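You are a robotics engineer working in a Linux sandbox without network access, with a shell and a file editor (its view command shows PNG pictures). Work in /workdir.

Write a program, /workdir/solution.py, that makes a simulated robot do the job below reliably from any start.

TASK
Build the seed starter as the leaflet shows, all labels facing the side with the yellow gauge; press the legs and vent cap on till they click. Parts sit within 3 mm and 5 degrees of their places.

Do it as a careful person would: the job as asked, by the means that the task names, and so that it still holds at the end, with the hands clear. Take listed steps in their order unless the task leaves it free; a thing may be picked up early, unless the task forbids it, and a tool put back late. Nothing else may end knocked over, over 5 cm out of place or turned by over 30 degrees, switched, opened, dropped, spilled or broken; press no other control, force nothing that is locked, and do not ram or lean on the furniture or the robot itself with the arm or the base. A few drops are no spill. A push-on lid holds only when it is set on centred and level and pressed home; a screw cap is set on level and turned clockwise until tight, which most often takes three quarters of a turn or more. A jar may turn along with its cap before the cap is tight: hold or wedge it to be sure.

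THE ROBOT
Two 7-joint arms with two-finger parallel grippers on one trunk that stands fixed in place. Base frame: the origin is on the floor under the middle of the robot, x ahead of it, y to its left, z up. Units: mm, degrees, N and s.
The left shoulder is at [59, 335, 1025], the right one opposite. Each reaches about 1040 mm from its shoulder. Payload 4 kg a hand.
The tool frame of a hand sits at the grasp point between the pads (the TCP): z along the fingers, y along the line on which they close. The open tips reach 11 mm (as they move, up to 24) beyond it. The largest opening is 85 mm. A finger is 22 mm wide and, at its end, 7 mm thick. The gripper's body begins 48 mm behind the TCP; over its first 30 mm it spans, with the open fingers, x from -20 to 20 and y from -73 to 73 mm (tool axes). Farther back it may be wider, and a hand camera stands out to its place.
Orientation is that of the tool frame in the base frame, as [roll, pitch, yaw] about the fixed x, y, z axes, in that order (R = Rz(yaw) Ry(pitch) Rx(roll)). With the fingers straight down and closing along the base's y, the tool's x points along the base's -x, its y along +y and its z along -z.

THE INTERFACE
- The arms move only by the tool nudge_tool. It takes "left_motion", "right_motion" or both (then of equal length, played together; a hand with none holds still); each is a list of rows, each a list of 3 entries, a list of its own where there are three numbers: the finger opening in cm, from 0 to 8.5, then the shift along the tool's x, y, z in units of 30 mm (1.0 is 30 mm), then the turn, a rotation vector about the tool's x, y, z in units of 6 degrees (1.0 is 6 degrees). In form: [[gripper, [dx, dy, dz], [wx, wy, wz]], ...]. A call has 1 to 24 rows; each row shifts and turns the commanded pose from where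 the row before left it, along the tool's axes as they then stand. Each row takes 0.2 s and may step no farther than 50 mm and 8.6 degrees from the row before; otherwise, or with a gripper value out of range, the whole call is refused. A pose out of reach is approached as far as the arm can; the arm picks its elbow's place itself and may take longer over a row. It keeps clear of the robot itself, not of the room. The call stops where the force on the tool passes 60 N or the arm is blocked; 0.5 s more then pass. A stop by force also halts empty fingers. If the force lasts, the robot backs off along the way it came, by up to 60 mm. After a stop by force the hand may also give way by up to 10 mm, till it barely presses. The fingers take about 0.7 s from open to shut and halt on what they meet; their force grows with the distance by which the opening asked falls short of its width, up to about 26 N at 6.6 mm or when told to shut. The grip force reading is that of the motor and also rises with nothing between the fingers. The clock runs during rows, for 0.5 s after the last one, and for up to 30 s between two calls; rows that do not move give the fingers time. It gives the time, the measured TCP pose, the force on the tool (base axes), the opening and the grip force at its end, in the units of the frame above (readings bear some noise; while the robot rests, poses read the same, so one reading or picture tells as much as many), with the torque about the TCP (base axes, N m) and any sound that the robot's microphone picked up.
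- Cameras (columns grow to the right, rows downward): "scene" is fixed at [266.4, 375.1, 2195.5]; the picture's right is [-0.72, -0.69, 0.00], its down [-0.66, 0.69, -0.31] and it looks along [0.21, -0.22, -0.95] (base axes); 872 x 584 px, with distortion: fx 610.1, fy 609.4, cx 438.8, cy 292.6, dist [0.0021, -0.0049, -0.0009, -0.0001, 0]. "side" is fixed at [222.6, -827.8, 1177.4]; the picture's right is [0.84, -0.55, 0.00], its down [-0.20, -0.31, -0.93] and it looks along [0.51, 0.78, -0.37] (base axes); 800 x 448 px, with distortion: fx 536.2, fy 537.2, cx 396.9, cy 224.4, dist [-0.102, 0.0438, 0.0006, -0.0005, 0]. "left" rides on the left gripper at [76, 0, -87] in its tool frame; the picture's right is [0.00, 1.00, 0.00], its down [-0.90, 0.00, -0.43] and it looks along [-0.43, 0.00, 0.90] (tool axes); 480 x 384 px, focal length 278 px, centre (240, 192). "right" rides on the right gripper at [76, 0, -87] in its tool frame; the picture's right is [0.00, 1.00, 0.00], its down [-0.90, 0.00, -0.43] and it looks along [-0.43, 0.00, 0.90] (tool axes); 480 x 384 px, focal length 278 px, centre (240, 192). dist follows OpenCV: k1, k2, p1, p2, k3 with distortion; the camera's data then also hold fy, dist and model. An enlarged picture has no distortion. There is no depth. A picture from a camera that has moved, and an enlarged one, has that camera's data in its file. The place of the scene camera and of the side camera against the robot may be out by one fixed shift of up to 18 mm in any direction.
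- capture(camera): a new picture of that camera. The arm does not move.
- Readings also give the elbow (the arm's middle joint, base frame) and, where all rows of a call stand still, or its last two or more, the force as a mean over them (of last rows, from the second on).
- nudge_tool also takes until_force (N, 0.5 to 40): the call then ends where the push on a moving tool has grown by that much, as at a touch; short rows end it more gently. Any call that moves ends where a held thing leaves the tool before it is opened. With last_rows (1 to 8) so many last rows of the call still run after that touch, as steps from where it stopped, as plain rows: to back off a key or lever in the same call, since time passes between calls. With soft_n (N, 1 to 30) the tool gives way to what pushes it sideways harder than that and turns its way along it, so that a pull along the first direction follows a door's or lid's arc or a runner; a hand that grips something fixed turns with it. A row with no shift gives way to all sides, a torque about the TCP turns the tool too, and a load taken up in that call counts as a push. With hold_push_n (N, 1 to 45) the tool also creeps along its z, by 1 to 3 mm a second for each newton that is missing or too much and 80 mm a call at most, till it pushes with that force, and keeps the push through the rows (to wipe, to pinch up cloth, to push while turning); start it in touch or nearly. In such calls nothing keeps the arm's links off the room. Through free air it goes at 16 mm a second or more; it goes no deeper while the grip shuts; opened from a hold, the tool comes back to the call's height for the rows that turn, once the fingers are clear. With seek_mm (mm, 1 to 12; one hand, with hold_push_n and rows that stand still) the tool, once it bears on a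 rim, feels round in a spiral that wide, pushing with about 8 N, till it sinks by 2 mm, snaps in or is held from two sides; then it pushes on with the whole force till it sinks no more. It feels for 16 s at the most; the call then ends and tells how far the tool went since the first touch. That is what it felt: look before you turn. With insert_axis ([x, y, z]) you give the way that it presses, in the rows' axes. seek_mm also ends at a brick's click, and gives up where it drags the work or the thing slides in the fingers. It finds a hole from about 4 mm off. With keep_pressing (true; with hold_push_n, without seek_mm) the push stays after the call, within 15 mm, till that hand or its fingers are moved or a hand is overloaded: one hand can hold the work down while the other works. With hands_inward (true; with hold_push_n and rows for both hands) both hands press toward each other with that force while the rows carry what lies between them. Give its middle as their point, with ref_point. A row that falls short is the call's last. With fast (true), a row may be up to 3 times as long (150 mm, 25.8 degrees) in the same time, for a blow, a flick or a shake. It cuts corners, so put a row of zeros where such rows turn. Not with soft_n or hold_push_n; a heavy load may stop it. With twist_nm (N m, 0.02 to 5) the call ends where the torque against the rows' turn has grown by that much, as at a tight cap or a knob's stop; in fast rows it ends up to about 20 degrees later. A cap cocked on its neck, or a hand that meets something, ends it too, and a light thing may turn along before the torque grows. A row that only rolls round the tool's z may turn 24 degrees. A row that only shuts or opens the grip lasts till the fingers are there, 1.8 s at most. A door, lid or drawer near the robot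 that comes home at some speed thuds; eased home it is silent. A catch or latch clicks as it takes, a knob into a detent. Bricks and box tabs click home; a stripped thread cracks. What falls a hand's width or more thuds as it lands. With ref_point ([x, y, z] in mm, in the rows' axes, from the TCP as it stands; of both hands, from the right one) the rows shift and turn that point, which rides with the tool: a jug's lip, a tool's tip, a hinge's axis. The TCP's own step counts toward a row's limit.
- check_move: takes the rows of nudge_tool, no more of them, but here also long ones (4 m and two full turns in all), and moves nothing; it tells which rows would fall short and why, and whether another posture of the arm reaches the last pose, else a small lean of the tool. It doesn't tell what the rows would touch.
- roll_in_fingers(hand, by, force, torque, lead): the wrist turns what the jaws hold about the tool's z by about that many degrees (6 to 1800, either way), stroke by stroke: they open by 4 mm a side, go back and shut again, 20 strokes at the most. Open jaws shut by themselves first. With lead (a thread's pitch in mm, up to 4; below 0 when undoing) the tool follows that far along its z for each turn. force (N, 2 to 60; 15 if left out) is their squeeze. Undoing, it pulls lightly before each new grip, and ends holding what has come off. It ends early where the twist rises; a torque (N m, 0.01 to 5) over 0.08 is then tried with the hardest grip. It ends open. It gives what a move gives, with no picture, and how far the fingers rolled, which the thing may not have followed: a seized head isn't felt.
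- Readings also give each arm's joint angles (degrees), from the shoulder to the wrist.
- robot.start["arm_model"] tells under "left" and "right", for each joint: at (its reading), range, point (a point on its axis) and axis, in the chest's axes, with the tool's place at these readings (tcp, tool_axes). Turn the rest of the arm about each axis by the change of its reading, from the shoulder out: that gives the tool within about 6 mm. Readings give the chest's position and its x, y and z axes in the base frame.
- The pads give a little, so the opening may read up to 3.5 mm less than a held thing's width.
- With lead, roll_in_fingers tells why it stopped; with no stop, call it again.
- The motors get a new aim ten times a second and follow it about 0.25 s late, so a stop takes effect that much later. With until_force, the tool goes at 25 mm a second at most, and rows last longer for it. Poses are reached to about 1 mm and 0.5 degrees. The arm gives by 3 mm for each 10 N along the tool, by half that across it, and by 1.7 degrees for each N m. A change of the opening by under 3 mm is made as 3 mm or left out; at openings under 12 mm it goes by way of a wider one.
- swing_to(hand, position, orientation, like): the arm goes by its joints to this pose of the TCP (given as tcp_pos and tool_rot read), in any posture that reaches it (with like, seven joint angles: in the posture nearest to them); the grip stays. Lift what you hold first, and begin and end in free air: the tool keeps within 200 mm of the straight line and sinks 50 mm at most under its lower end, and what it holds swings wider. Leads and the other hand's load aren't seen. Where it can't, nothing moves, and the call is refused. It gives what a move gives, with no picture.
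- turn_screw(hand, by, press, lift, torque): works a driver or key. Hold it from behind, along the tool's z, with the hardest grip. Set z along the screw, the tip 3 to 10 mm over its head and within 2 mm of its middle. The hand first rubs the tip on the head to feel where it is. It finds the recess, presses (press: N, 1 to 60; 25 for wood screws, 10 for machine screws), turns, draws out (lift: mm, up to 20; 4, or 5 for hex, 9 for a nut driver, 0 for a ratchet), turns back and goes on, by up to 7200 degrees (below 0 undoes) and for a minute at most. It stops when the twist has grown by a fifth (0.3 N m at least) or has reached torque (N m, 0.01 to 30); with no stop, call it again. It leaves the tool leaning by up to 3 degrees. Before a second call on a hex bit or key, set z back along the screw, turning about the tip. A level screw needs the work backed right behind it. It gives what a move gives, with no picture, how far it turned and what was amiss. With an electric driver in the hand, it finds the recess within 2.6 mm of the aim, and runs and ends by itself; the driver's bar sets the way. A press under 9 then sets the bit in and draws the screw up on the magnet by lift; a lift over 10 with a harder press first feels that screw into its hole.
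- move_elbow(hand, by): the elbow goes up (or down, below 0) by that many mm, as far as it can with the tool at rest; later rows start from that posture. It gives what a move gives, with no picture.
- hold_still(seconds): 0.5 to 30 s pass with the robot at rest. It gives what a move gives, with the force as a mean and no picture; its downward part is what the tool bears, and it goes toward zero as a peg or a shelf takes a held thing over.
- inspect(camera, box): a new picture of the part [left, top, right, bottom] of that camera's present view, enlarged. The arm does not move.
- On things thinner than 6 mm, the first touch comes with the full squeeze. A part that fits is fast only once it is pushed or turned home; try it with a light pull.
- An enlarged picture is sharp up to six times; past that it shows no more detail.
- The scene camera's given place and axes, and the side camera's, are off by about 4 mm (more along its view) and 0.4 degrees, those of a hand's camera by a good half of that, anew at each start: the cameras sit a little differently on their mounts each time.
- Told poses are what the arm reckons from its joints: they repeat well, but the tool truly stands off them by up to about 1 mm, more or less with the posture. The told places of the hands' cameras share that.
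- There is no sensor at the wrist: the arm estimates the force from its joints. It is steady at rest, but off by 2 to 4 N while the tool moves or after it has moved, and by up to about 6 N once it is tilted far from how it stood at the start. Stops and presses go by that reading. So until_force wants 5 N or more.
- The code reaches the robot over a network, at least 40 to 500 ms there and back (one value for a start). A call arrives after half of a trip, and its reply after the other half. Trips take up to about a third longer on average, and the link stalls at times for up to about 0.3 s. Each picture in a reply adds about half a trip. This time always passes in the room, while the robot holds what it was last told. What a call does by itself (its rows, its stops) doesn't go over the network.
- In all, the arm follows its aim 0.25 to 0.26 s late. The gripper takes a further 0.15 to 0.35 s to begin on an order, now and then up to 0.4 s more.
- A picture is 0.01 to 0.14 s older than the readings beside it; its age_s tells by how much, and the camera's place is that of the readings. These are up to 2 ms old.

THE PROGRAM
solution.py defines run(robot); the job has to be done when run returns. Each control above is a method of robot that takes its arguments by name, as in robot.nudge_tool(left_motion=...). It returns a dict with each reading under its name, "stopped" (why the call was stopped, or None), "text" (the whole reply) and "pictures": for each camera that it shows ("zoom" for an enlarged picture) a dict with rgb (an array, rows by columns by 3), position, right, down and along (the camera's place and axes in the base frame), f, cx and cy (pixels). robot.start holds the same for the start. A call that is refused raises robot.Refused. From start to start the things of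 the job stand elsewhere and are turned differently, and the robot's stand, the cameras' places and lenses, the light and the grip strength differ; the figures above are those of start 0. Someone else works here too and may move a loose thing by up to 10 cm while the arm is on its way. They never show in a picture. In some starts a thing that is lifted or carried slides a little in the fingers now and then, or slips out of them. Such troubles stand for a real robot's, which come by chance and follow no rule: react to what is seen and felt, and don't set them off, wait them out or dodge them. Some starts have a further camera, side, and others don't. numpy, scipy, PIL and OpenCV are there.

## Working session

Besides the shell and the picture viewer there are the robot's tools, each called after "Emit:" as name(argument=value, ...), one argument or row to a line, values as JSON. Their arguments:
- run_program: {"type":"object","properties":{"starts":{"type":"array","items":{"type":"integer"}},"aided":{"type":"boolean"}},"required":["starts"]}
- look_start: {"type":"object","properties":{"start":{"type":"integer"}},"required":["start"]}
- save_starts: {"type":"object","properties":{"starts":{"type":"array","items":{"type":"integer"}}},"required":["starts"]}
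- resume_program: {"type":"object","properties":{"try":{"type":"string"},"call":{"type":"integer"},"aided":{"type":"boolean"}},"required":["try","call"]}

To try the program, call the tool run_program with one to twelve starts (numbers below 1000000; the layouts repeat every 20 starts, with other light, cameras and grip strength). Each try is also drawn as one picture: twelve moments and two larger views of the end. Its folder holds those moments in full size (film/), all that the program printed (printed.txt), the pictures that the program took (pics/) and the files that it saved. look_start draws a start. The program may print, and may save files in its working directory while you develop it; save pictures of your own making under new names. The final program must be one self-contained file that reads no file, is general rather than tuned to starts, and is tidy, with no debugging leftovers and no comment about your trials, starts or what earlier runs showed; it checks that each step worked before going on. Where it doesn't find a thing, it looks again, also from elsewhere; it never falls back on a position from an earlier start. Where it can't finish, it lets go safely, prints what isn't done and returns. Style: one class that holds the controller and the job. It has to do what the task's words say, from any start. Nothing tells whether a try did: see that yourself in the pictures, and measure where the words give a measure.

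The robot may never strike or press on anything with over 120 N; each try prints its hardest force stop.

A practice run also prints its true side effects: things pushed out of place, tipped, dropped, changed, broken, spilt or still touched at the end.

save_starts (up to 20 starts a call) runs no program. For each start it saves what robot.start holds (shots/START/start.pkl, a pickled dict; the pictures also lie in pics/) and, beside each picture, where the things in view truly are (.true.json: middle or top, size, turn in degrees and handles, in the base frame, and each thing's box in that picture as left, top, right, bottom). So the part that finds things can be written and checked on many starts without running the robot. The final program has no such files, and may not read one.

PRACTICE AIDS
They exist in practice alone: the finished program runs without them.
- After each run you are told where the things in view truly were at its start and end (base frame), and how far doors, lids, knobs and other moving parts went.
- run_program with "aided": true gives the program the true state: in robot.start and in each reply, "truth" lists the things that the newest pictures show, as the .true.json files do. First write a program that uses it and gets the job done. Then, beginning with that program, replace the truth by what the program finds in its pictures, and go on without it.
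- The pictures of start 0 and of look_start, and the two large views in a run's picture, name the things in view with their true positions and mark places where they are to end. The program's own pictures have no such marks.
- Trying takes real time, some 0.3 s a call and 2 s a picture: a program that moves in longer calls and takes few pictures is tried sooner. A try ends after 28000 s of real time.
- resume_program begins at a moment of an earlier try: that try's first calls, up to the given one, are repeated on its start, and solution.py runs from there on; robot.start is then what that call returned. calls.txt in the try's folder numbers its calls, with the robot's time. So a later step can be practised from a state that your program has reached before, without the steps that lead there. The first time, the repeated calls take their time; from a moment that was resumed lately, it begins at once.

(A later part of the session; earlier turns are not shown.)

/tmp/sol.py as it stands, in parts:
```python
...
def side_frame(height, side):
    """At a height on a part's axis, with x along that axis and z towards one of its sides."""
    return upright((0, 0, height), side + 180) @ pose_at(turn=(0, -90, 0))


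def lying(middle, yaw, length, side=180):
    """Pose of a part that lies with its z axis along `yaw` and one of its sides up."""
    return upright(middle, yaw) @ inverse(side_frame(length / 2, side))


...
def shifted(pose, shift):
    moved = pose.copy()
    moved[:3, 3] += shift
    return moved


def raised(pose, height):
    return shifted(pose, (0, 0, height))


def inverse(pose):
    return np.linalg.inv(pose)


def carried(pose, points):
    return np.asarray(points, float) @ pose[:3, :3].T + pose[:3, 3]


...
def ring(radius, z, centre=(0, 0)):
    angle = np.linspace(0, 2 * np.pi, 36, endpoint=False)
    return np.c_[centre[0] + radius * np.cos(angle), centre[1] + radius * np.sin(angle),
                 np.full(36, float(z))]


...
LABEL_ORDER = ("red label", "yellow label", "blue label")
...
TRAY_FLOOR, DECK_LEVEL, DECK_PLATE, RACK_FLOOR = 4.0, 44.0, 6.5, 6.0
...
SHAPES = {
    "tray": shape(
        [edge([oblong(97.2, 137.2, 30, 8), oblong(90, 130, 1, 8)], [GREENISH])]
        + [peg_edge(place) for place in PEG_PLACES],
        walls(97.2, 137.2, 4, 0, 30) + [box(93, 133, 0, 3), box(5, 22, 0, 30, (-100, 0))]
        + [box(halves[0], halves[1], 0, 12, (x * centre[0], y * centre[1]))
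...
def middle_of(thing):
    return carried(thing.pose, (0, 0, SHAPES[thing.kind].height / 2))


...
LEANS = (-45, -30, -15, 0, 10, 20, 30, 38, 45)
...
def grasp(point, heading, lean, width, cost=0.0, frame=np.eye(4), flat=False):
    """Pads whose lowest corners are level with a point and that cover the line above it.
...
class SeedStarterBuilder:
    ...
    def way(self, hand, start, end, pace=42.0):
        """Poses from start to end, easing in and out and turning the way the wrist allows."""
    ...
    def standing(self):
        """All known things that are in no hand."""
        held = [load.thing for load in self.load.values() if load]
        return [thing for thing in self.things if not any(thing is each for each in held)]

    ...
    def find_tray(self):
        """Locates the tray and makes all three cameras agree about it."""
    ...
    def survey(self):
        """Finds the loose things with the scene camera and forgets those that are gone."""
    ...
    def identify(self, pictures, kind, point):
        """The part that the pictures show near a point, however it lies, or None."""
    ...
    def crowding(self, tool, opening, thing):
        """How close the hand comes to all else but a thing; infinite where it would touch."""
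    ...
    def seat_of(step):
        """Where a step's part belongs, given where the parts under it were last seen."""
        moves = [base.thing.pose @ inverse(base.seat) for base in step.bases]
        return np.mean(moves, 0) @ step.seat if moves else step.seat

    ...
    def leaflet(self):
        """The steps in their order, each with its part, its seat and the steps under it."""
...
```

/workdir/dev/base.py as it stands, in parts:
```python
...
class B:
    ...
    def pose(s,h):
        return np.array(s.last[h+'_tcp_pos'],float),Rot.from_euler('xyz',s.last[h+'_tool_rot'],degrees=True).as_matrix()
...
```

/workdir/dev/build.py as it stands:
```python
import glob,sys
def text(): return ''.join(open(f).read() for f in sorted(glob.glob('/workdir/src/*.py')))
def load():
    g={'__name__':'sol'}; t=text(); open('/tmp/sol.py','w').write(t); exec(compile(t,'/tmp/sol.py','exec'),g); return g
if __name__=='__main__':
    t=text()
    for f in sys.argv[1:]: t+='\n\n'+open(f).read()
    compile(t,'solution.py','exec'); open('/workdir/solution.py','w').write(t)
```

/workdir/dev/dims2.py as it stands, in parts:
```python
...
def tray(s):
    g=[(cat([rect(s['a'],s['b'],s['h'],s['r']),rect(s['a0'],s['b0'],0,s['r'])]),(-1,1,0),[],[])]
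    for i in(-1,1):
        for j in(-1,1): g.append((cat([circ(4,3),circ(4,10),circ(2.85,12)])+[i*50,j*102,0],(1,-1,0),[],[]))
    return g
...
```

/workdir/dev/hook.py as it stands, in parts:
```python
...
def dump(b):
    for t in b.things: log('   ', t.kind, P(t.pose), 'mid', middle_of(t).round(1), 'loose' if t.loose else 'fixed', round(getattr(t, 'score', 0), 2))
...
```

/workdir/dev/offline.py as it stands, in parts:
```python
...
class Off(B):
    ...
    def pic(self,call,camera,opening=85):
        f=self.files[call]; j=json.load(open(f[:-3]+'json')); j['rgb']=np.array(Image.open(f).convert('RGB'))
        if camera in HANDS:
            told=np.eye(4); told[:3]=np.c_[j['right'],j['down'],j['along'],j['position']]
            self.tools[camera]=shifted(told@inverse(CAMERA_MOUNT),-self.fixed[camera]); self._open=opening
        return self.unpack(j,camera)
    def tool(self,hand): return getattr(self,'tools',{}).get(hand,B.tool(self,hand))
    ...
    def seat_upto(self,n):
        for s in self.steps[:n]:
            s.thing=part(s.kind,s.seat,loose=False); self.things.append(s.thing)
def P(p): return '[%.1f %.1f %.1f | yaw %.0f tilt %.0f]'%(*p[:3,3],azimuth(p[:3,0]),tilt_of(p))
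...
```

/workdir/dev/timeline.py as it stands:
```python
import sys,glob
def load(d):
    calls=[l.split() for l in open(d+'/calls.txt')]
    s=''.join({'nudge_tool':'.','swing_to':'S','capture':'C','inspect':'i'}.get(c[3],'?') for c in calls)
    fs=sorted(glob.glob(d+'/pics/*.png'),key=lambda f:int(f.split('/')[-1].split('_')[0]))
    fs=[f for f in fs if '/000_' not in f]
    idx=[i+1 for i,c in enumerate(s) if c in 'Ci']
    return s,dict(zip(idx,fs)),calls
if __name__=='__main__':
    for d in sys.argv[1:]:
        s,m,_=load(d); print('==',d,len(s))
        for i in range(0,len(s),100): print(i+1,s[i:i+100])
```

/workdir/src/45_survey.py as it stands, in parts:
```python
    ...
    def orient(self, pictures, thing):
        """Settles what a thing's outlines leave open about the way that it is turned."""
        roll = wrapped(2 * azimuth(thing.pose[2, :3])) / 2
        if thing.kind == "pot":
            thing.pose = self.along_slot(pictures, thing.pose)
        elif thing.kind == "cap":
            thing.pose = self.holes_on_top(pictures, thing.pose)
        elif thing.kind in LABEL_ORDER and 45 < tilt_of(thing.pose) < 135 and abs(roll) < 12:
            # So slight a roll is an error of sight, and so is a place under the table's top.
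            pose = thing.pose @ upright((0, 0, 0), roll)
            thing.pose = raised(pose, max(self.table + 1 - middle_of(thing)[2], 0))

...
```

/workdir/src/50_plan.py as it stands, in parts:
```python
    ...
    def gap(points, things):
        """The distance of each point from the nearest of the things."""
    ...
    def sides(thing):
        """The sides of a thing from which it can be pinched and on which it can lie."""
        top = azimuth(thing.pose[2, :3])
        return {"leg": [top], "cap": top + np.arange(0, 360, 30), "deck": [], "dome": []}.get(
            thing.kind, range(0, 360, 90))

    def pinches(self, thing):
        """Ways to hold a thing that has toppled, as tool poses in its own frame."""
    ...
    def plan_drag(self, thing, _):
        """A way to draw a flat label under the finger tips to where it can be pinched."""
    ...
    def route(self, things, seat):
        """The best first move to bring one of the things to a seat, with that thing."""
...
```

View /tmp/span158.png

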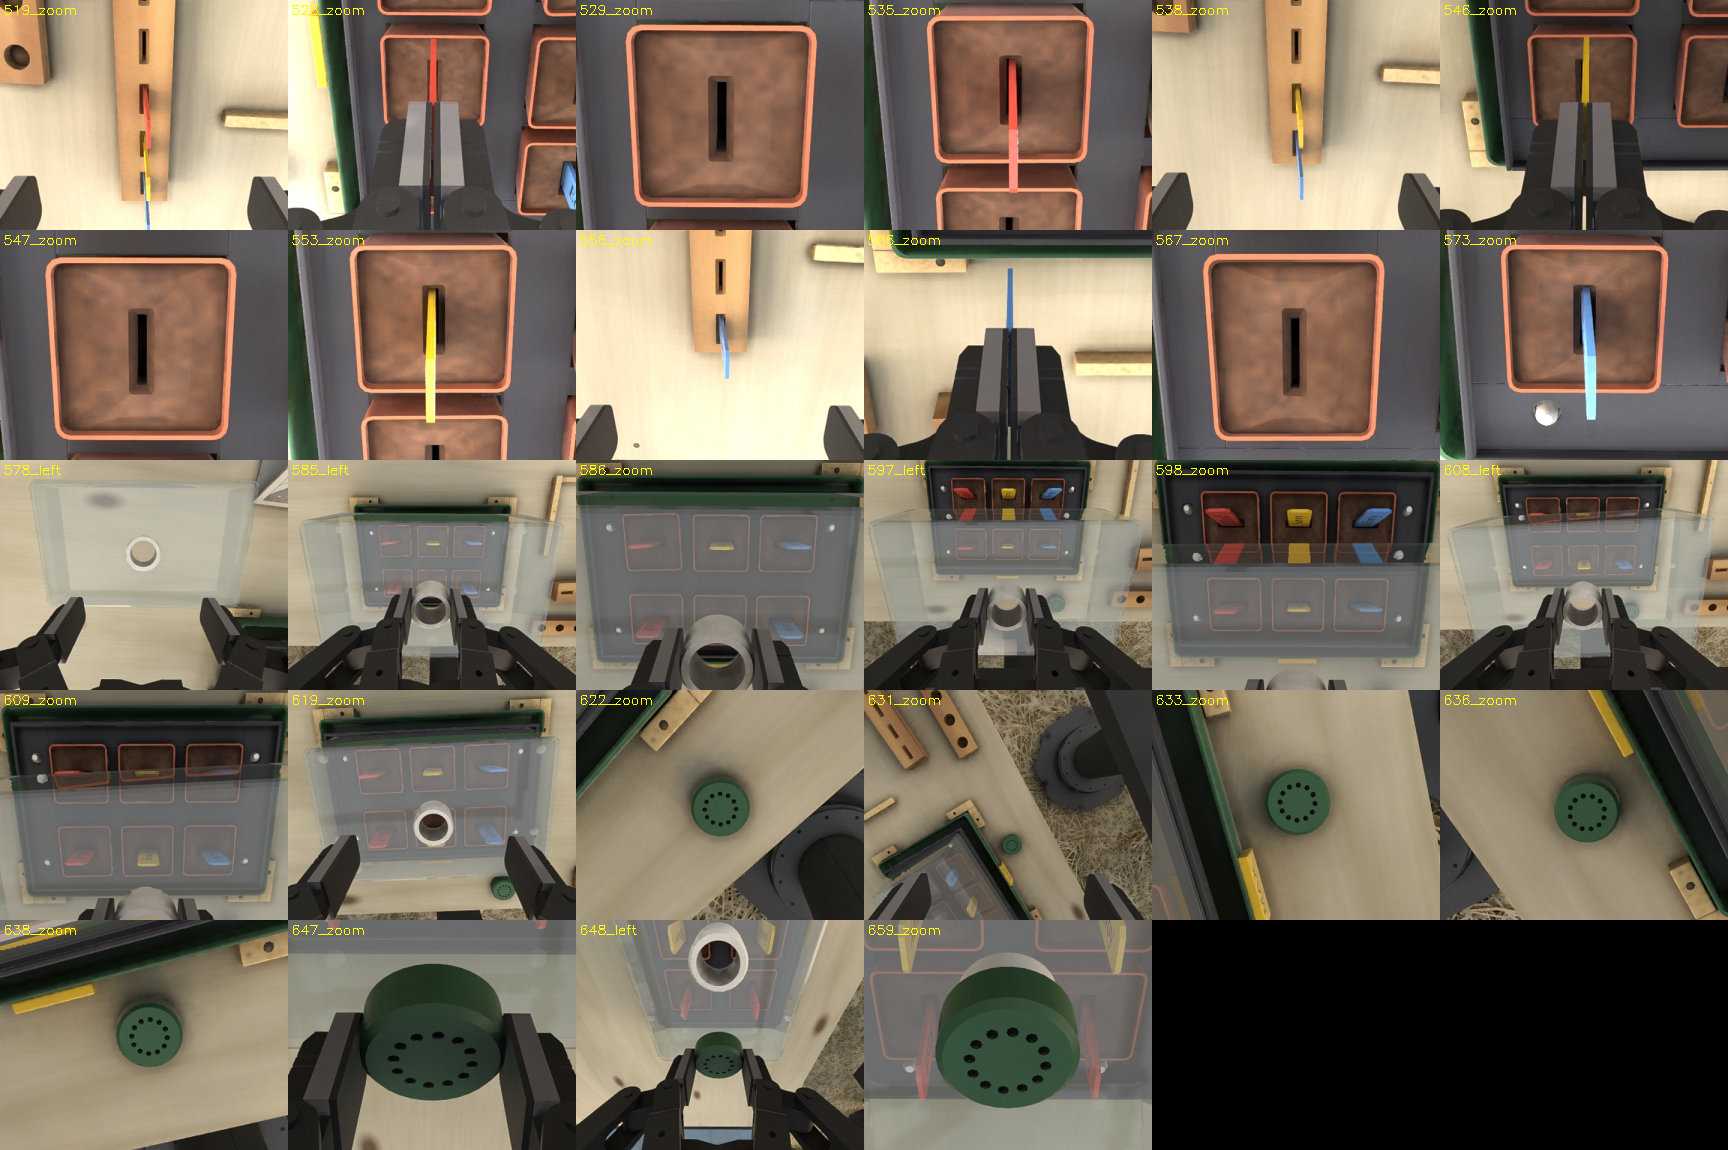

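View /tmp/span.png

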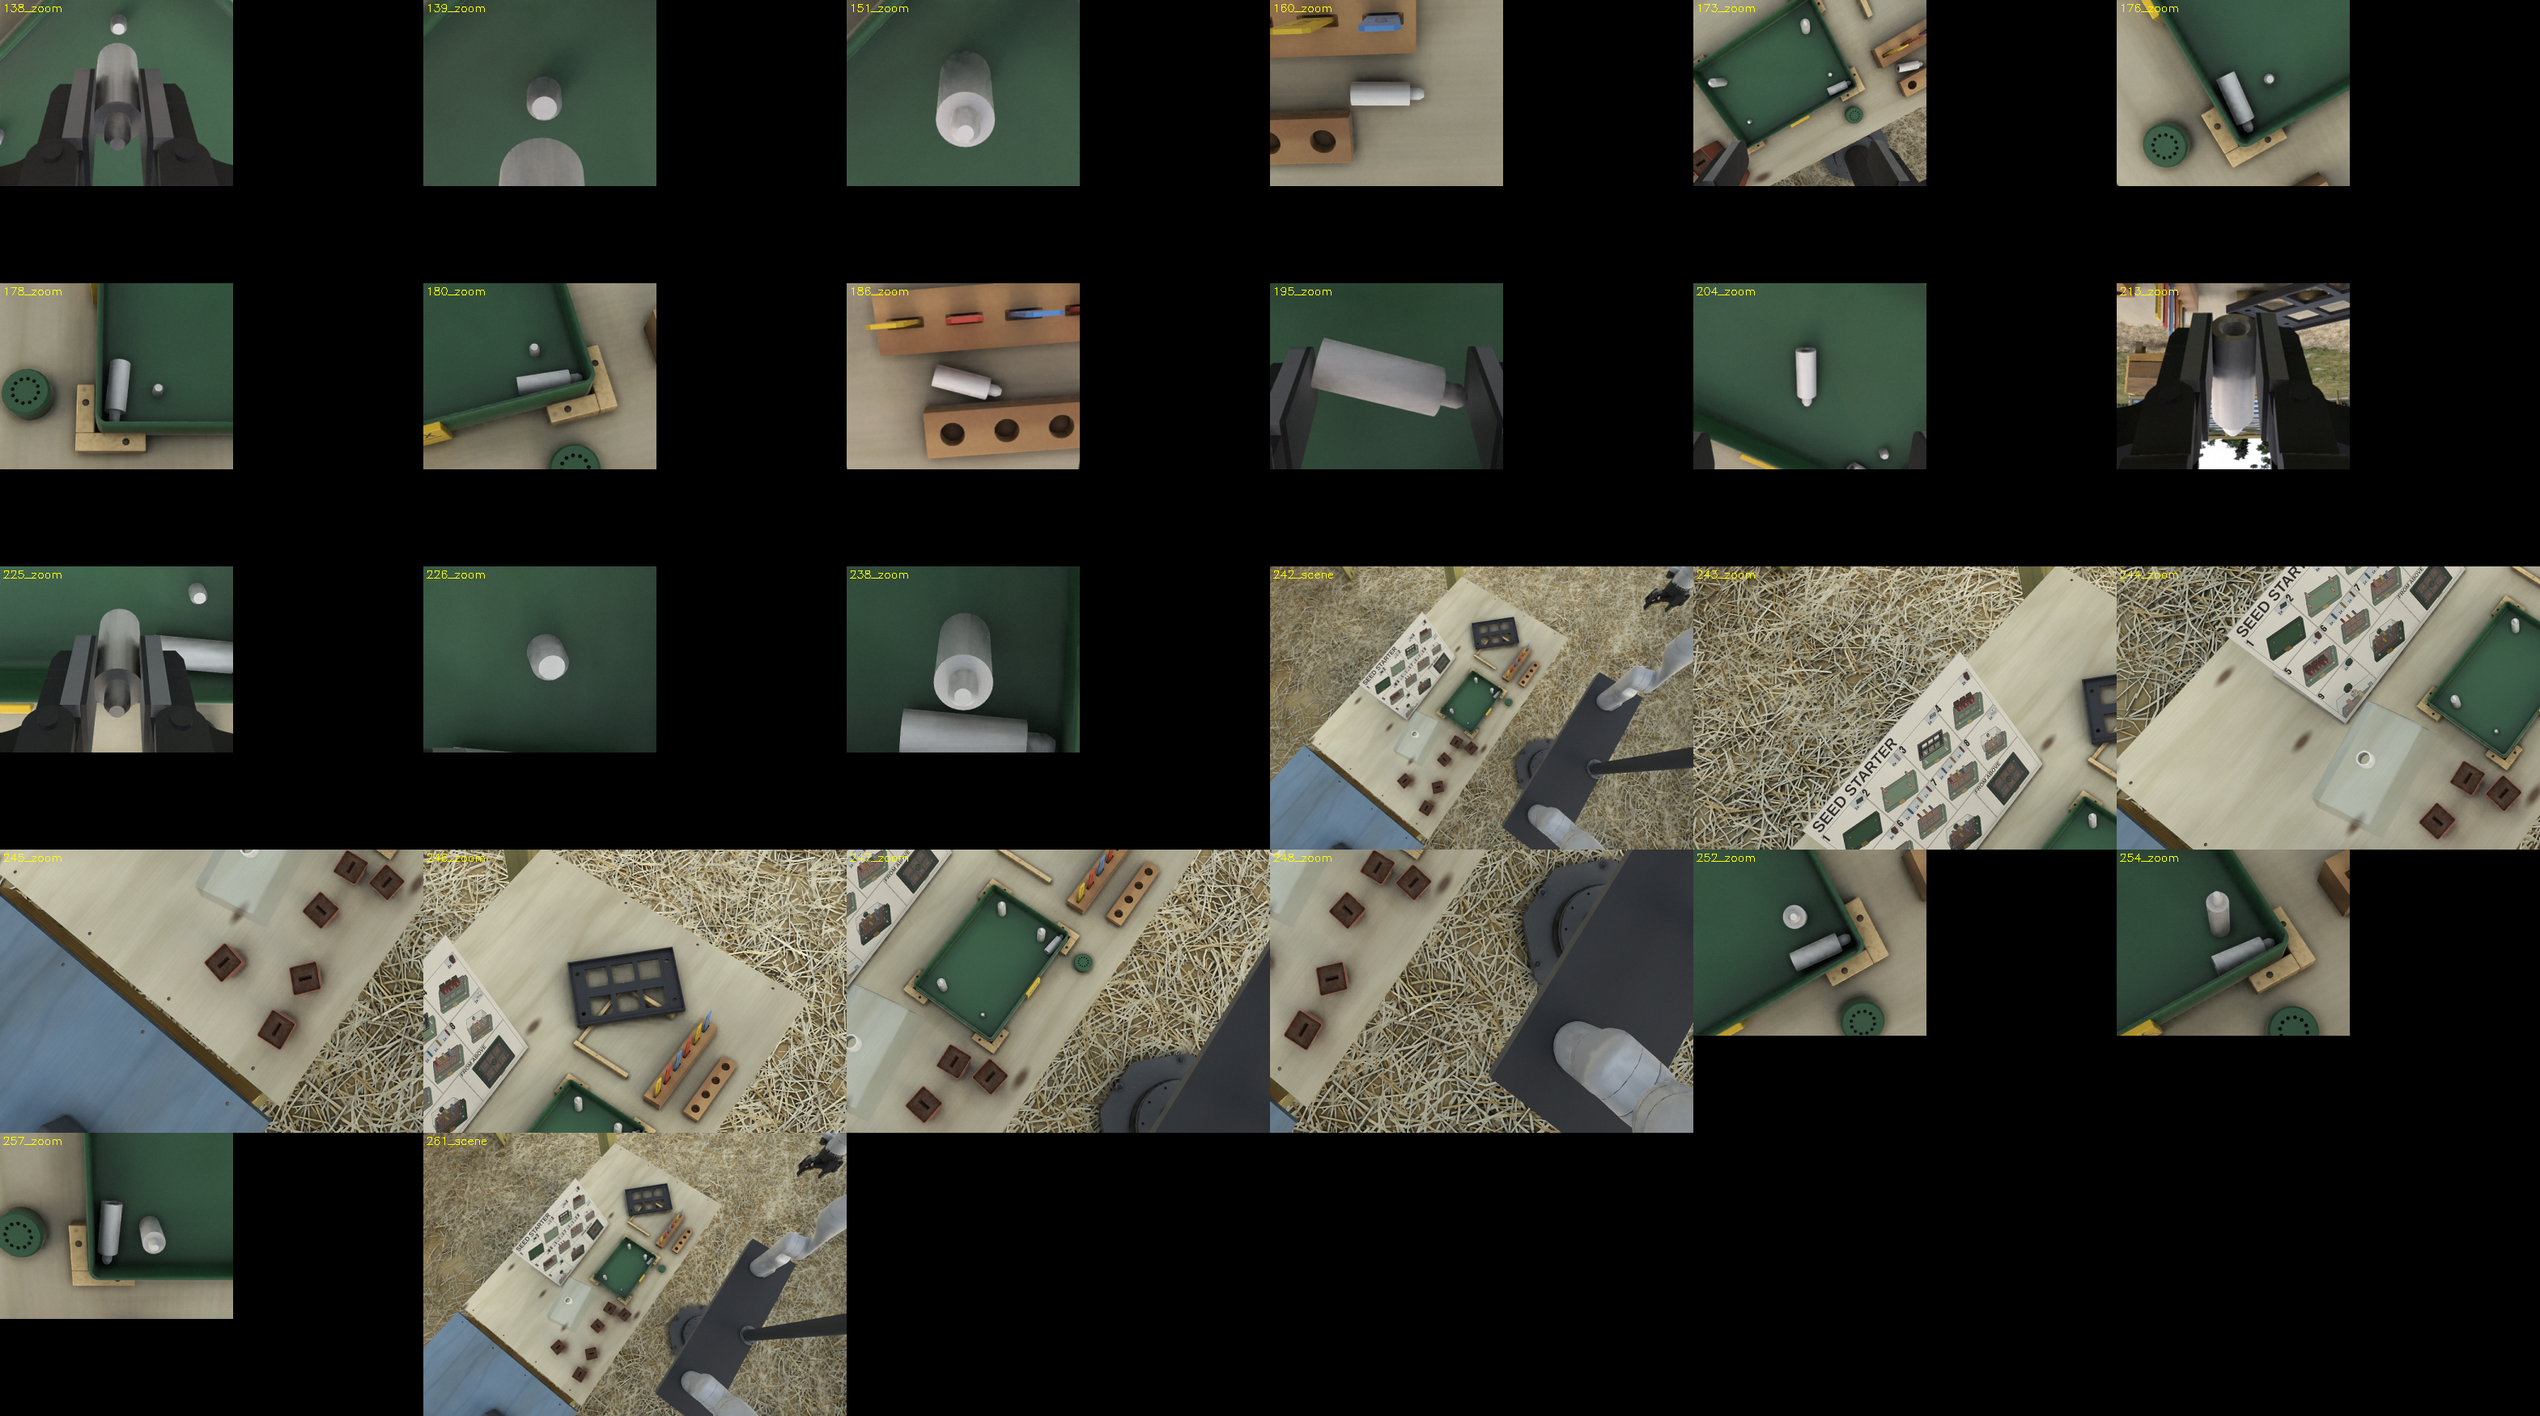

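```bash
cd /workdir && sed -n 75,299p src/50_plan.py
```

```text
                    for heading in headings]
        if thing.kind == "pot":
            return [grasp((0, 0, 48), heading, lean, 50) for lean in LEANS
                    for heading in (0, 90, 180, 270)]
        if thing.kind == "dome":
            return [grasp((0, 0, 88), heading, lean, 30) for lean in LEANS for heading in around]
        if thing.kind == "cap":
            return [grasp((0, 0, 2), heading, lean, 38) for lean in LEANS for heading in around]
        return [grasp((0, 0, LABEL_HOLD), heading, lean, width, cost) for lean in LEANS
                for width, cost, headings in ((2.2, 0, (90, 270)), (18, 1.5, (0, 180)))
                for heading in headings]

    @staticmethod
    def sides(thing):
        """The sides of a thing from which it can be pinched and on which it can lie."""
        top = azimuth(thing.pose[2, :3])
        return {"leg": [top], "cap": top + np.arange(0, 360, 30), "deck": [], "dome": []}.get(
            thing.kind, range(0, 360, 90))

    def pinches(self, thing):
        """Ways to hold a thing that has toppled, as tool poses in its own frame."""
        found = []
        for side in self.sides(thing):
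            # Where on the axis, how far past it the tips reach, the width and the cost.
            if thing.kind == "leg":
                holds = [(z, 7, 16, abs(z - 12) / 15) for z in (-2, 3, 7, 20, 33, 42)]
                found += [grasp((0, y, -7), heading + skew, lean, 50,
                                1 + abs(y) / 6 + abs(skew) / 4, side_frame(25, side))
                          for y, skew in product((-6, 0, 6), (-15, -8, 0, 8, 15))
                          if y * skew <= 0 for heading in (90, 270) for lean in LEANS]
            elif thing.kind == "cap":
                holds = [(8, 6, 38, 0), (-2, 14, 38, 0), (18, 14, 38, 0)]
            elif thing.kind == "pot":
                holds = [(38, 14, 48, 0), (44, 0, 48, 1)]
            elif side % 180:
                holds = [(z, 4, 2.2, 1) for z in (15, 40, 65)]
            else:
                holds = [(z, -1.1, 18, abs(z - 30) / 40) for z in (13, 18, 30, 43, 56, 68, 74)]
                # Where there is no room beside a label, the pads' corners take it by its ends.
                found += [grasp((0, way * y, 1.1), way * 90, lean, 80, 4, side_frame(40, side),
                                flat=True)
                          for way in (-1, 1) for lean, y in ((-8, -9), (8, 9), (15, 7), (25, 5))]
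            # Upright fingers ride over the edges of a flat thing, leaning ones catch them.
            found += [grasp((0, 0, -depth), heading, lean, width, cost, side_frame(z, side),
                            depth < 0) for z, depth, width, cost in holds
                      for heading in (0, 180) for lean in (*LEANS, 55) if lean or depth >= 0]
        return found

    def giving_grasps(self, thing):
        """Pinches near the foot of a slender thing, which leave its top to the other hand."""
        found = []
        for each in self.pinches(thing):
            (camera, _, ahead), height = each.tool[2, :3], each.pivot[2, 3]
            if (0 < height < (10 if thing.kind == "leg" else 35) and 15 < each.width < 20
                    and (-0.05 if camera > 0 else -0.27) < ahead < 0.52):
                each.cost += camera > 0
                found.append(each)
        return found

    def plan(self, thing, grasps, seats, hands=HANDS, fetch=True, dues=0.0):
        """The easiest clear way to take a thing and to set it on one of the seats, or None.

        `dues` are what it will cost to go on from each of the seats.
        """
        options = []
        tools = np.reshape([each.tool for each in grasps], (-1, 4, 4))
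        for hand in hands:
            costs = np.array([each.cost for each in grasps])[:, None] + dues
            if fetch:
                costs = costs + self.effort(hand, thing.pose @ tools, 60)[:, None]
            if seats:
                costs = costs + self.effort(hand, np.array(seats)[None] @ tools[:, None],
                                            ENTRY[thing.kind] + 15)
            options += [(costs[index], hand, *index) for index in zip(*np.where(costs < 30))]
        best, least, plays, patience = None, np.inf, {}, 800
        for cost, hand, number, place in sorted(options):
            if cost >= least or not patience:
                break
            hold = grasps[number]
            if fetch and number not in plays:
                plays[number] = self.best_play(thing, hold)
            crowd, play = plays.get(number, (0, 16))
            cost, drop = cost + crowd, 0.0
            if seats and cost < least:
                crowd, drop = min(
                    (self.crowding(raised(seats[place] @ hold.tool, drop), hold.width + 5, thing)
                     + drop / 5, drop) for drop in ((0, 10) if thing.kind == "pot" else (0,)))
                cost, patience = cost + crowd, patience - 1
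            if cost < least:
                least = cost
                best = Record(cost=cost, hand=hand, grasp=hold, play=play, drop=drop,
                              seat=seats[place] if seats else None, taker=None, move="seat")
        return best

    def best_play(self, thing, hold):
        """The crowding of a grasp with the widest opening that suits the place.

        Grasps like those that have just failed count as more crowded.
        """
        tool = thing.pose @ hold.tool
        failures = sum(np.linalg.norm((tool - tried)[:3, 3]) < 15
                       and abs(tool[:3, 1] @ tried[:3, 1]) > 0.9 for tried in self.tried)
        best = (np.inf, 0)
        for play in (16, 10, 5) if self.crowding(tool, hold.width, thing) < np.inf else ():
            opening = np.clip(hold.width + play, 12, 85) if hold.width else 0
            best = min(best, (self.crowding(tool, opening, thing) + (16 - play) / 8, play))
            if best[0] < 0.7:
                break
        return best[0] + 8 * failures, best[1]

    @staticmethod
    def like_seats(thing, seat):
        """All poses that are as good as a seat; a label that stands keeps its front."""
        count = SHAPES[thing.kind].turns or 24
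        seats = [seat @ upright((0, 0, 0), 360 * k / count) for k in range(count)]
        alike = [each for each in seats if thing.kind in LABEL_ORDER
                 and np.linalg.norm(turn_of(inverse(each) @ thing.pose)) < 45]
        return alike or seats

    def plan_hand_over(self, thing, seats):
        """One hand lifts a lying thing, the other takes it over upright and seats it."""
        height, width = (LEG_HOLD, 16) if thing.kind == "leg" else (LABEL_HOLD, 18)
        taking = [grasp((0, 0, height), 0, lean, width) for lean in (0, 10, 20, 30, 38)]
        giving, plans = self.giving_grasps(thing), []
        for giver in HANDS:
            plan = self.plan(thing, giving, None, [giver])
            taker = plan and self.plan(thing, taking, seats, [other_hand(giver)], fetch=False)
            if taker:
                plan.taker, plan.cost = taker, plan.cost + 2 * taker.cost
                plans.append(plan)
        return min(plans, key=lambda plan: plan.cost, default=None)

    def rests(self, thing):
        """Poses in which a thing can be left where there is room; legs stay inside the tray."""
        model = SHAPES[thing.kind]
        others = [other for other in self.standing() if other is not thing] + self.shunned
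        spots = [carried(self.tray.pose, (-15, y, TRAY_FLOOR)) for y in (0, -50, 50)]
        if thing.kind != "leg":
            spots = []
            for side in (-1, 1):
                grid = carried(self.tray.pose, [(x, side * y, 0) for x in range(-120, 90, 20)
                                                for y in range(200, 410, 20)])
                room = np.minimum.reduce([self.gap(grid + 8 * UP, others),
                                          grid[:, 0] - self.tray.pose[0, 3] + 230])
                room = np.minimum(room, np.ptp(model.points) / 2 + 70)
                spots.append(grid[np.argmax(room - abs(grid[:, 0] - 540) / 8 - np.linalg.norm(
                    grid - thing.pose[:3, 3], axis=1) / 25)])
        attitudes = [] if thing.kind in LABEL_ORDER else [np.eye(4)]
        if thing.kind in SLENDER or tilt_of(thing.pose) > 45:
            # A label cannot be laid flat from a grip on its faces, but falls if it is left tipped.
            sides = (0, 75, 105, 180, 255, 285) if thing.kind in LABEL_ORDER else self.sides(thing)
            attitudes += [lying((0, 0, 0), 0, model.height, side) for side in sides]
        places = []
        for spot, attitude, yaw in product(spots, attitudes, range(0, 360, 30)):
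            place = upright(spot - UP * carried(attitude, model.points)[:, 2].min(), yaw) @ attitude
            outline = carried(place, model.skin)
            outline = outline[outline[:, 2] > spot[2] + 12 * (thing.kind == "leg") - 1]
            if (outline[:, 0].min() > self.tray.pose[0, 3] - 195
                    and self.gap(outline, others).min() > 10):
                places.append(place)
        for rack, slot in product(self.loose("rack") * (thing.kind in LABEL_ORDER), RACK_PLACES):
            place = rack.pose @ pose_at((0, slot, RACK_FLOOR))
            if self.gap(carried(place, [(0, 0, 45), (0, 0, 75)]), others).min() > 18:
                places += self.like_seats(thing, place)
        return places

    def plan_aside(self, thing, seats):
        """A way to move a thing to a clear place from where it can be taken better."""
        places, dues = self.rests(thing), []
        for place in places:
            ghost = Record(kind=thing.kind, pose=place, original=thing)
            if on_edge(ghost) or (tilt_of(place) > 45 and thing.kind not in SLENDER):
                # It is still to be raised or to fall flat, best with its top towards the robot.
                dues.append(12 + 2 * place[0, 2])
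            else:
                onward = self.plan_direct(ghost, seats)
                dues.append(2 + onward.cost if onward else np.inf)
        grasps = self.pinches(thing) if tilt_of(thing.pose) > 35 else []
        grasps += self.grasps(thing) if tilt_of(thing.pose) < 55 else []
        plan = self.plan(thing, grasps, places, dues=np.array(dues)) if places else None
        if plan:
            plan.move = "aside"
        return plan

    def plan_drag(self, thing, _):
        """A way to draw a flat label under the finger tips to where it can be pinched."""
        if thing.kind not in LABEL_ORDER or abs(thing.pose[2, 0]) < 0.9:
            return None
        # The cap is light enough to be shoved out of the way.
        others = [other for other in self.standing() if other is not thing and other.kind != "cap"]
        points = carried(raised(thing.pose, 3), SHAPES[thing.kind].skin * (1, 0.6, 1))
        places, dues = [], []
        for shift in np.vstack([ring(radius, 0)[::3] for radius in (8, 16, 28, 42, 60)]):
            ghost = Record(kind=thing.kind, pose=shifted(thing.pose, shift), original=thing)
            swept = np.linspace(points, points + shift, 25)[5:].reshape(-1, 3)
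            if self.gap(swept, others).min() > 0:
                onward = self.plan(ghost, self.pinches(ghost), None)
                if onward:
                    places.append(ghost.pose)
                    dues.append(onward.cost + np.linalg.norm(shift) / 60)
        face = 0 if thing.pose[2, 0] > 0 else 180
        touches = [grasp((0, y, 1.1), heading, lean, 0, abs(y) / 3 + abs(z - 40) / 30,
                         side_frame(z, face)) for z, y, heading, lean
                   in product((16, 28, 40, 52, 68), (0, -3, 3, -6, 6), range(0, 360, 90), LEANS)]
        plan = self.plan(thing, touches, places, dues=np.array(dues)) if places else None
        if plan:
            plan.move = "drag"
        return plan

    def plan_direct(self, thing, seats):
        if tilt_of(thing.pose) < 45:
            return self.plan(thing, self.grasps(thing), seats)
        return self.plan_hand_over(thing, seats) if thing.kind in SLENDER else None

    def route(self, things, seat):
        """The best first move to bring one of the things to a seat, with that thing."""
        plans = []
        for planner, fair in ((self.plan_direct, 6), (self.plan_aside, np.inf),
                              (self.plan_drag, np.inf)):
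            plans += [(plan, thing) for thing in things
                      for plan in [planner(thing, self.like_seats(thing, seat))] if plan]
            if any(plan.cost < fair for plan, _ in plans):
                break
        return min(plans, default=(None, None), key=lambda each: each[0].cost
                   + np.linalg.norm((each[1].pose - seat)[:2, 3]) / 60)
```

```bash
cd /workdir && rm -rf /tmp/src_final7 && cp -r src /tmp/src_final7 && python - <<'EOF'
K='src/50_plan.py'
s=open(K).read()
a=s.index('    def plan_drag'); b=s.index('    def plan_direct')
s=s[:a]+'''    def plan_drag(self, thing, _):
        """A way to draw a lying label or leg under the finger tips to where it can be pinched."""
        shifts = np.vstack([ring(radius, 0)[::3] for radius in (8, 16, 28, 42, 60)])
        if thing.kind in LABEL_ORDER and abs(thing.pose[2, 0]) > 0.9:
            face, top, spots = 0 if thing.pose[2, 0] > 0 else 180, 1.1, (16, 28, 40, 52, 68)
        elif thing.kind == "leg" and abs(thing.pose[2, 2]) < 0.2:
            # Drawn far to one side, it would roll out from under the finger tips.
            shifts = shifts[np.linalg.norm(np.cross(shifts, thing.pose[:3, 2]), axis=1) < 10]
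            face, top, spots = self.sides(thing)[0], 8, (12, 20, 28)
        else:
            return None
        # The cap is light enough to be shoved out of the way.
        others = [other for other in self.standing() if other is not thing and other.kind != "cap"]
        points = carried(raised(thing.pose, 3), SHAPES[thing.kind].skin * (0.6, 0.6, 1))
        places, dues = [], []
        for shift in shifts:
            ghost = Record(kind=thing.kind, pose=shifted(thing.pose, shift), original=thing)
            swept = np.linspace(points, points + shift, 25)[5:].reshape(-1, 3)
            if self.gap(swept, others).min() > 0:
                onward = self.plan(ghost, self.pinches(ghost), None)
                if onward:
                    places.append(ghost.pose)
                    dues.append(onward.cost + np.linalg.norm(shift) / 60)
        touches = [grasp((0, y, top), heading, lean, 0, abs(y) / 3 + abs(z - np.median(spots)) / 30,
                         side_frame(z, face)) for z, y, heading, lean
                   in product(spots, (0, -3, 3, -6, 6), range(0, 360, 90), LEANS)]
        plan = self.plan(thing, touches, places, dues=np.array(dues)) if places else None
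        if plan:
            plan.move = "drag"
        return plan

'''+s[b:]
open(K,'w').write(s)
EOF
cat > dev/t_151.py <<'EOF'
import sys,time; sys.path.insert(0,'/workdir/dev')
from offline import *
b=Off('runs/059_start151'); b.find_tray(); b.steps=b.leaflet(); print('tray',P(b.tray.pose),b.table)
b.survey(); b.things=[t for t in b.things if t.kind!='leg']
b.seat_upto(3)
pickle.dump({k:v for k,v in vars(b).items() if k not in('robot','readings','lens')},open('/tmp/s151.pkl','wb'))
pics=[b.pic(c,'right') for c in (212,214,217)]
t=b.identify(pics,'leg',np.array([533,-37,750.])); print(P(t.pose),middle_of(t),t.score); b.things.append(t)
def show(tag):
    t0=time.time(); p,_=b.route([t],b.seat_of(b.steps[3]))
    print(tag,middle_of(t).round(),p and (p.move,p.hand,round(p.cost,1),p.grasp.lean,p.grasp.width,p.play,P(t.pose@p.grasp.tool),(p.seat-t.pose)[:3,3].round() if p.move=='drag' else ''),round(time.time()-t0,1)); return p
p=show('real')
if p and p.move=='drag': t.pose=p.seat; show('after')
x,y=b.tray.pose[:2,3]
for tag,m,yaw in (('cornerL',(-81,106),90),('cornerL2',(-81,106),-90),('far',(81,106),90),('farR',(81,-106),90),('short',(-62,-121),0),('short2',(0,-121),0),('short3',(62,121),180),('mid',(-81,0),90)):
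    t.pose=lying((x+m[0],y+m[1],b.table+12),yaw,50); p=show(tag)
    if p and p.move=='drag': t.pose=p.seat; show('  after')
EOF
timeout 280 python dev/t_151.py; cat dev/mkresume.py
```

```text
tray [616.3 70.9 740.5 | yaw 0 tilt 0] 740.4707065860558
[536.8 -11.0 751.1 | yaw 178 tilt 90] [534.33333232 -35.88967989 751.20195256] 0.983451536643026
real [534. -36. 751.] None 14.9
cornerL [535. 177. 752.] ('drag', 'right', np.float64(3.1), 10, 0, 16, '[538.8 171.9 786.6 | yaw -0 tilt 170]', array([  0., -28.,   0.])) 17.4
  after [535. 149. 752.] ('aside', 'left', np.float64(7.0), 0, 50, 16, '[541.3 148.9 766.7 | yaw -0 tilt 180]', '') 8.4
cornerL2 [535. 177. 752.] ('drag', 'right', np.float64(3.2), 10, 0, 16, '[538.8 181.9 786.6 | yaw 0 tilt 170]', array([  0., -28.,   0.])) 17.5
  after [535. 149. 752.] ('aside', 'left', np.float64(6.9), 0, 50, 16, '[541.3 148.9 766.7 | yaw 0 tilt 180]', '') 8.5
far [697. 177. 752.] ('drag', 'right', np.float64(15.0), 38, 0, 16, '[691.3 154.4 786.7 | yaw 90 tilt 142]', array([  0., -16.,   0.])) 17.8
  after [697. 161. 752.] ('aside', 'left', np.float64(12.4), 0, 50, 5, '[697.3 160.9 766.7 | yaw -0 tilt 180]', '') 8.2
farR [697. -35. 752.] ('drag', 'right', np.float64(19.0), 0, 0, 16, '[694.3 -40.1 785.1 | yaw -0 tilt 180]', array([ 0., 16.,  0.])) 13.1
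  after [697. -19. 752.] ('aside', 'right', np.float64(13.7), 0, 50, 5, '[697.3 -19.1 766.7 | yaw -0 tilt 180]', '') 6.7
short [554. -50. 752.] None 12.3
short2 [616. -50. 752.] ('drag', 'right', np.float64(13.8), 30, 0, 16, '[603.3 -58.9 787.3 | yaw 90 tilt 150]', array([42.,  0.,  0.])) 22.9
  after [658. -50. 752.] ('aside', 'right', np.float64(7.5), 10, 50, 16, '[658.3 -45.5 768.3 | yaw 90 tilt 170]', '') 8.6
short3 [678. 192. 752.] None 18.6
mid [535.  71. 752.] ('aside', 'right', np.float64(6.9), 0, 50, 16, '[541.3 70.9 766.7 | yaw -0 tilt 180]', '') 7.0
# mkresume.py try call [extra.py]: solution.py that goes on from the state saved at that call
import sys,base64,pickle,subprocess,zlib
tr,call=sys.argv[1],sys.argv[2]
blob=base64.b64encode(zlib.compress(open(f'/workdir/runs/{tr}/state{call}.pkl','rb').read())).decode()
extra=open(sys.argv[3]).read() if len(sys.argv)>3 else 'def _go(b): _B.prepare = lambda s: None; b.build()\n'
open('/tmp/res.py','w').write(f'''
import base64, zlib
_STATE = pickle.loads(zlib.decompress(base64.b64decode("{blob}")))
{extra}
def _run(robot):
    b = object.__new__(_B); vars(b).update(_STATE); b.robot = _Count(robot); _N.calls = {call}
    b.readings = b.robot.hold_still(seconds=0.5)
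    for k, v in _DEFAULTS().items():
        if not hasattr(b, k): setattr(b, k, v)
    b.lens = {{hand: b.capture(hand) for hand in HANDS}}
    _go(b)
def _DEFAULTS(): return dict(steps=[], tried=[])
''')
subprocess.run(['python','/workdir/dev/build.py','/workdir/dev/hook.py','/tmp/res.py'],check=True)
```

```bash
cd /workdir && cat > dev/t_151b.py <<'EOF'
import sys,time; sys.path.insert(0,'/workdir/dev')
from offline import *
b=Off('runs/059_start151'); vars(b).update(pickle.load(open('/tmp/s151.pkl','rb')))
pics=[b.pic(c,'right') for c in (212,214,217)]
t=b.identify(pics,'leg',np.array([533,-37,750.])); b.things.append(t)
others=[o for o in b.standing() if o is not t and o.kind!='cap']
points=carried(raised(t.pose,3),SHAPES['leg'].skin*(.6,.6,1))
for shift in [(0,0,0),(8,0,0),(0,16,0),(0,28,0),(0,42,0),(0,60,0),(8,14,0),(4,42,0)]:
    shift=np.array(shift,float); ghost=R(kind='leg',pose=shifted(t.pose,shift),original=t)
    swept=np.linspace(points,points+shift,25)[5:].reshape(-1,3)
    o=b.plan(ghost,b.pinches(ghost),None); print(shift,b.gap(swept,others).min().round(1),o and round(o.cost,1))
face=b.sides(t)[0]
for z,y,h in product((12,28),(0,-3,3,-6,6),(0,90)):
    g_=grasp((0,y,8),h,0,0,0,side_frame(z,face)); tool=t.pose@g_.tool
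    print(z,y,h,tool[:3,3].round(),[round(b.crowding(shifted(tool,(0,d,0)),w,t),1) for d,w in ((0,0),(28,5),(42,5))])
EOF
python dev/t_151b.py
```

```text
[0. 0. 0.] 1.3 None
[8. 0. 0.] 1.3 None
[ 0. 16.  0.] 4.7 None
[ 0. 28.  0.] 4.7 None
[ 0. 42.  0.] 4.7 None
[ 0. 60.  0.] 4.7 None
[ 8. 14.  0.] 4.3 None
[ 4. 42.  0.] 5.6 None
12 0 0 [536. -23. 784.] [inf, inf, inf]
12 0 90 [536. -23. 784.] [inf, inf, inf]
12 -3 0 [533. -23. 784.] [inf, inf, inf]
12 -3 90 [533. -23. 784.] [inf, inf, inf]
12 3 0 [539. -23. 784.] [inf, inf, inf]
12 3 90 [539. -23. 784.] [np.float64(3.7), np.float64(2.4), np.float64(1.9)]
12 -6 0 [530. -22. 784.] [inf, inf, inf]
12 -6 90 [530. -22. 784.] [inf, inf, inf]
12 6 0 [542. -23. 784.] [inf, np.float64(3.4), np.float64(2.3)]
12 6 90 [542. -23. 784.] [inf, np.float64(2.2), np.float64(1.6)]
28 0 0 [534. -39. 784.] [inf, inf, inf]
28 0 90 [534. -39. 784.] [inf, inf, inf]
28 -3 0 [531. -38. 784.] [inf, inf, inf]
28 -3 90 [531. -38. 784.] [inf, inf, inf]
28 3 0 [537. -39. 784.] [inf, inf, inf]
28 3 90 [537. -39. 784.] [np.float64(5.7), np.float64(5.1), np.float64(4.4)]
28 -6 0 [528. -38. 784.] [inf, inf, inf]
28 -6 90 [528. -38. 784.] [inf, inf, inf]
28 6 0 [540. -39. 784.] [inf, inf, inf]
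28 6 90 [540. -39. 784.] [inf, inf, np.float64(2.3)]
```

```bash
cd /workdir && python - <<'EOF'
def sub(f,a,b,n=1):
    s=open(f).read(); assert s.count(a)==n,(f,a,s.count(a)); open(f,'w').write(s.replace(a,b))
sub('src/45_survey.py','''        elif thing.kind in LABEL_ORDER and 45 < tilt_of''','''        elif thing.kind == "leg":
            # In the tray it may seem to lie lower than the floor allows.
            *place, height = carried(inverse(self.tray.pose), middle_of(thing))
            if (np.abs(place) < (95, 135)).all():
                thing.pose = raised(thing.pose, max(TRAY_FLOOR + 8 - height, 0))
        elif thing.kind in LABEL_ORDER and 45 < tilt_of''')
EOF
python dev/t_151b.py | head -8; cat > dev/t_151c.py <<'EOF'
import sys,time; sys.path.insert(0,'/workdir/dev')
from offline import *
b=Off('runs/059_start151'); vars(b).update(pickle.load(open('/tmp/s151.pkl','rb')))
pics=[b.pic(c,'right') for c in (212,214,217)]
t=b.identify(pics,'leg',np.array([533,-37,750.])); b.things.append(t)
def show(tag):
    t0=time.time(); p,_=b.route([t],b.seat_of(b.steps[3]))
    print(tag,middle_of(t).round(),p and (p.move,p.hand,round(p.cost,1),p.grasp.lean,p.grasp.width,p.play,P(t.pose@p.grasp.tool),(p.seat-t.pose)[:3,3].round() if p.move=='drag' else ''),round(time.time()-t0,1)); return p
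p=show('real')
if p and p.move=='drag': t.pose=p.seat; show('after')
EOF
python dev/t_151c.py; sed -n 196,203p runs/059_start151/calls.txt; cat dev/x_flat.py | head -20
```

```text
[0. 0. 0.] 1.3 None
[8. 0. 0.] 1.3 None
[ 0. 16.  0.] 4.7 None
[ 0. 28.  0.] 4.7 None
[ 0. 42.  0.] 4.7 None
[ 0. 60.  0.] 4.7 None
[ 8. 14.  0.] 4.3 None
[ 4. 42.  0.] 5.6 6.3
real [534. -36. 752.] None 15.5
196 513.1 s nudge_tool
197 515.3 s nudge_tool
198 517.0 s nudge_tool
199 517.4 s inspect
200 537.8 s nudge_tool
201 544.2 s swing_to
202 544.5 s capture
203 544.9 s inspect
def _go(b):
    b.barred = []
    thing = [t for t in b.loose('red label') if not t.slot][0]; hand = 'left'
    b.give_way(hand)
    def TT():
        tr = _N.truth or []; tr = tr.get('things', []) if isinstance(tr, dict) else tr
        return [t for t in tr if 'label' in t['name'].lower() and t['centre'][1] > 230]
    def T(): return ' '.join('%s y%s t%s' % (t['centre'], t['yaw'], t['tilt']) for t in TT())
    k = 0
    for lean, play, lift, shut in TRIALS:
        k += 1
        b.open_wide(hand); b.travel(hand, tool_pose((*middle_of(thing)[:2], 900), 60)); pic = b.capture(hand)
        t = TT()[0]
        pose, sc = max((b.fit([pic], thing.kind, lying((*t['centre'][:2], b.table + 1.1), t['yaw'] + a, 80), (2, 2, .1, .1, .1, 2)) for a in (90, -90)), key=lambda r: r[1])
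        thing.pose = lying((*carried(pose, (0, 0, 40))[:2], b.table + 1.1), azimuth(pose[:3, 2]), 80)
        opts = [grasp((0, 0, 1.1), h, lean, 18, 0, side_frame(35, 180), True) for h in (0, 180)]
        g = min(opts, key=lambda g: b.strain(hand, thing.pose @ g.tool))
        tool = thing.pose @ g.tool
        b.set_grip(hand, 18 + play); ok = b.travel(hand, raised(tool, 5))
        if not ok: log("RESULT unreachable", lean); continue
```

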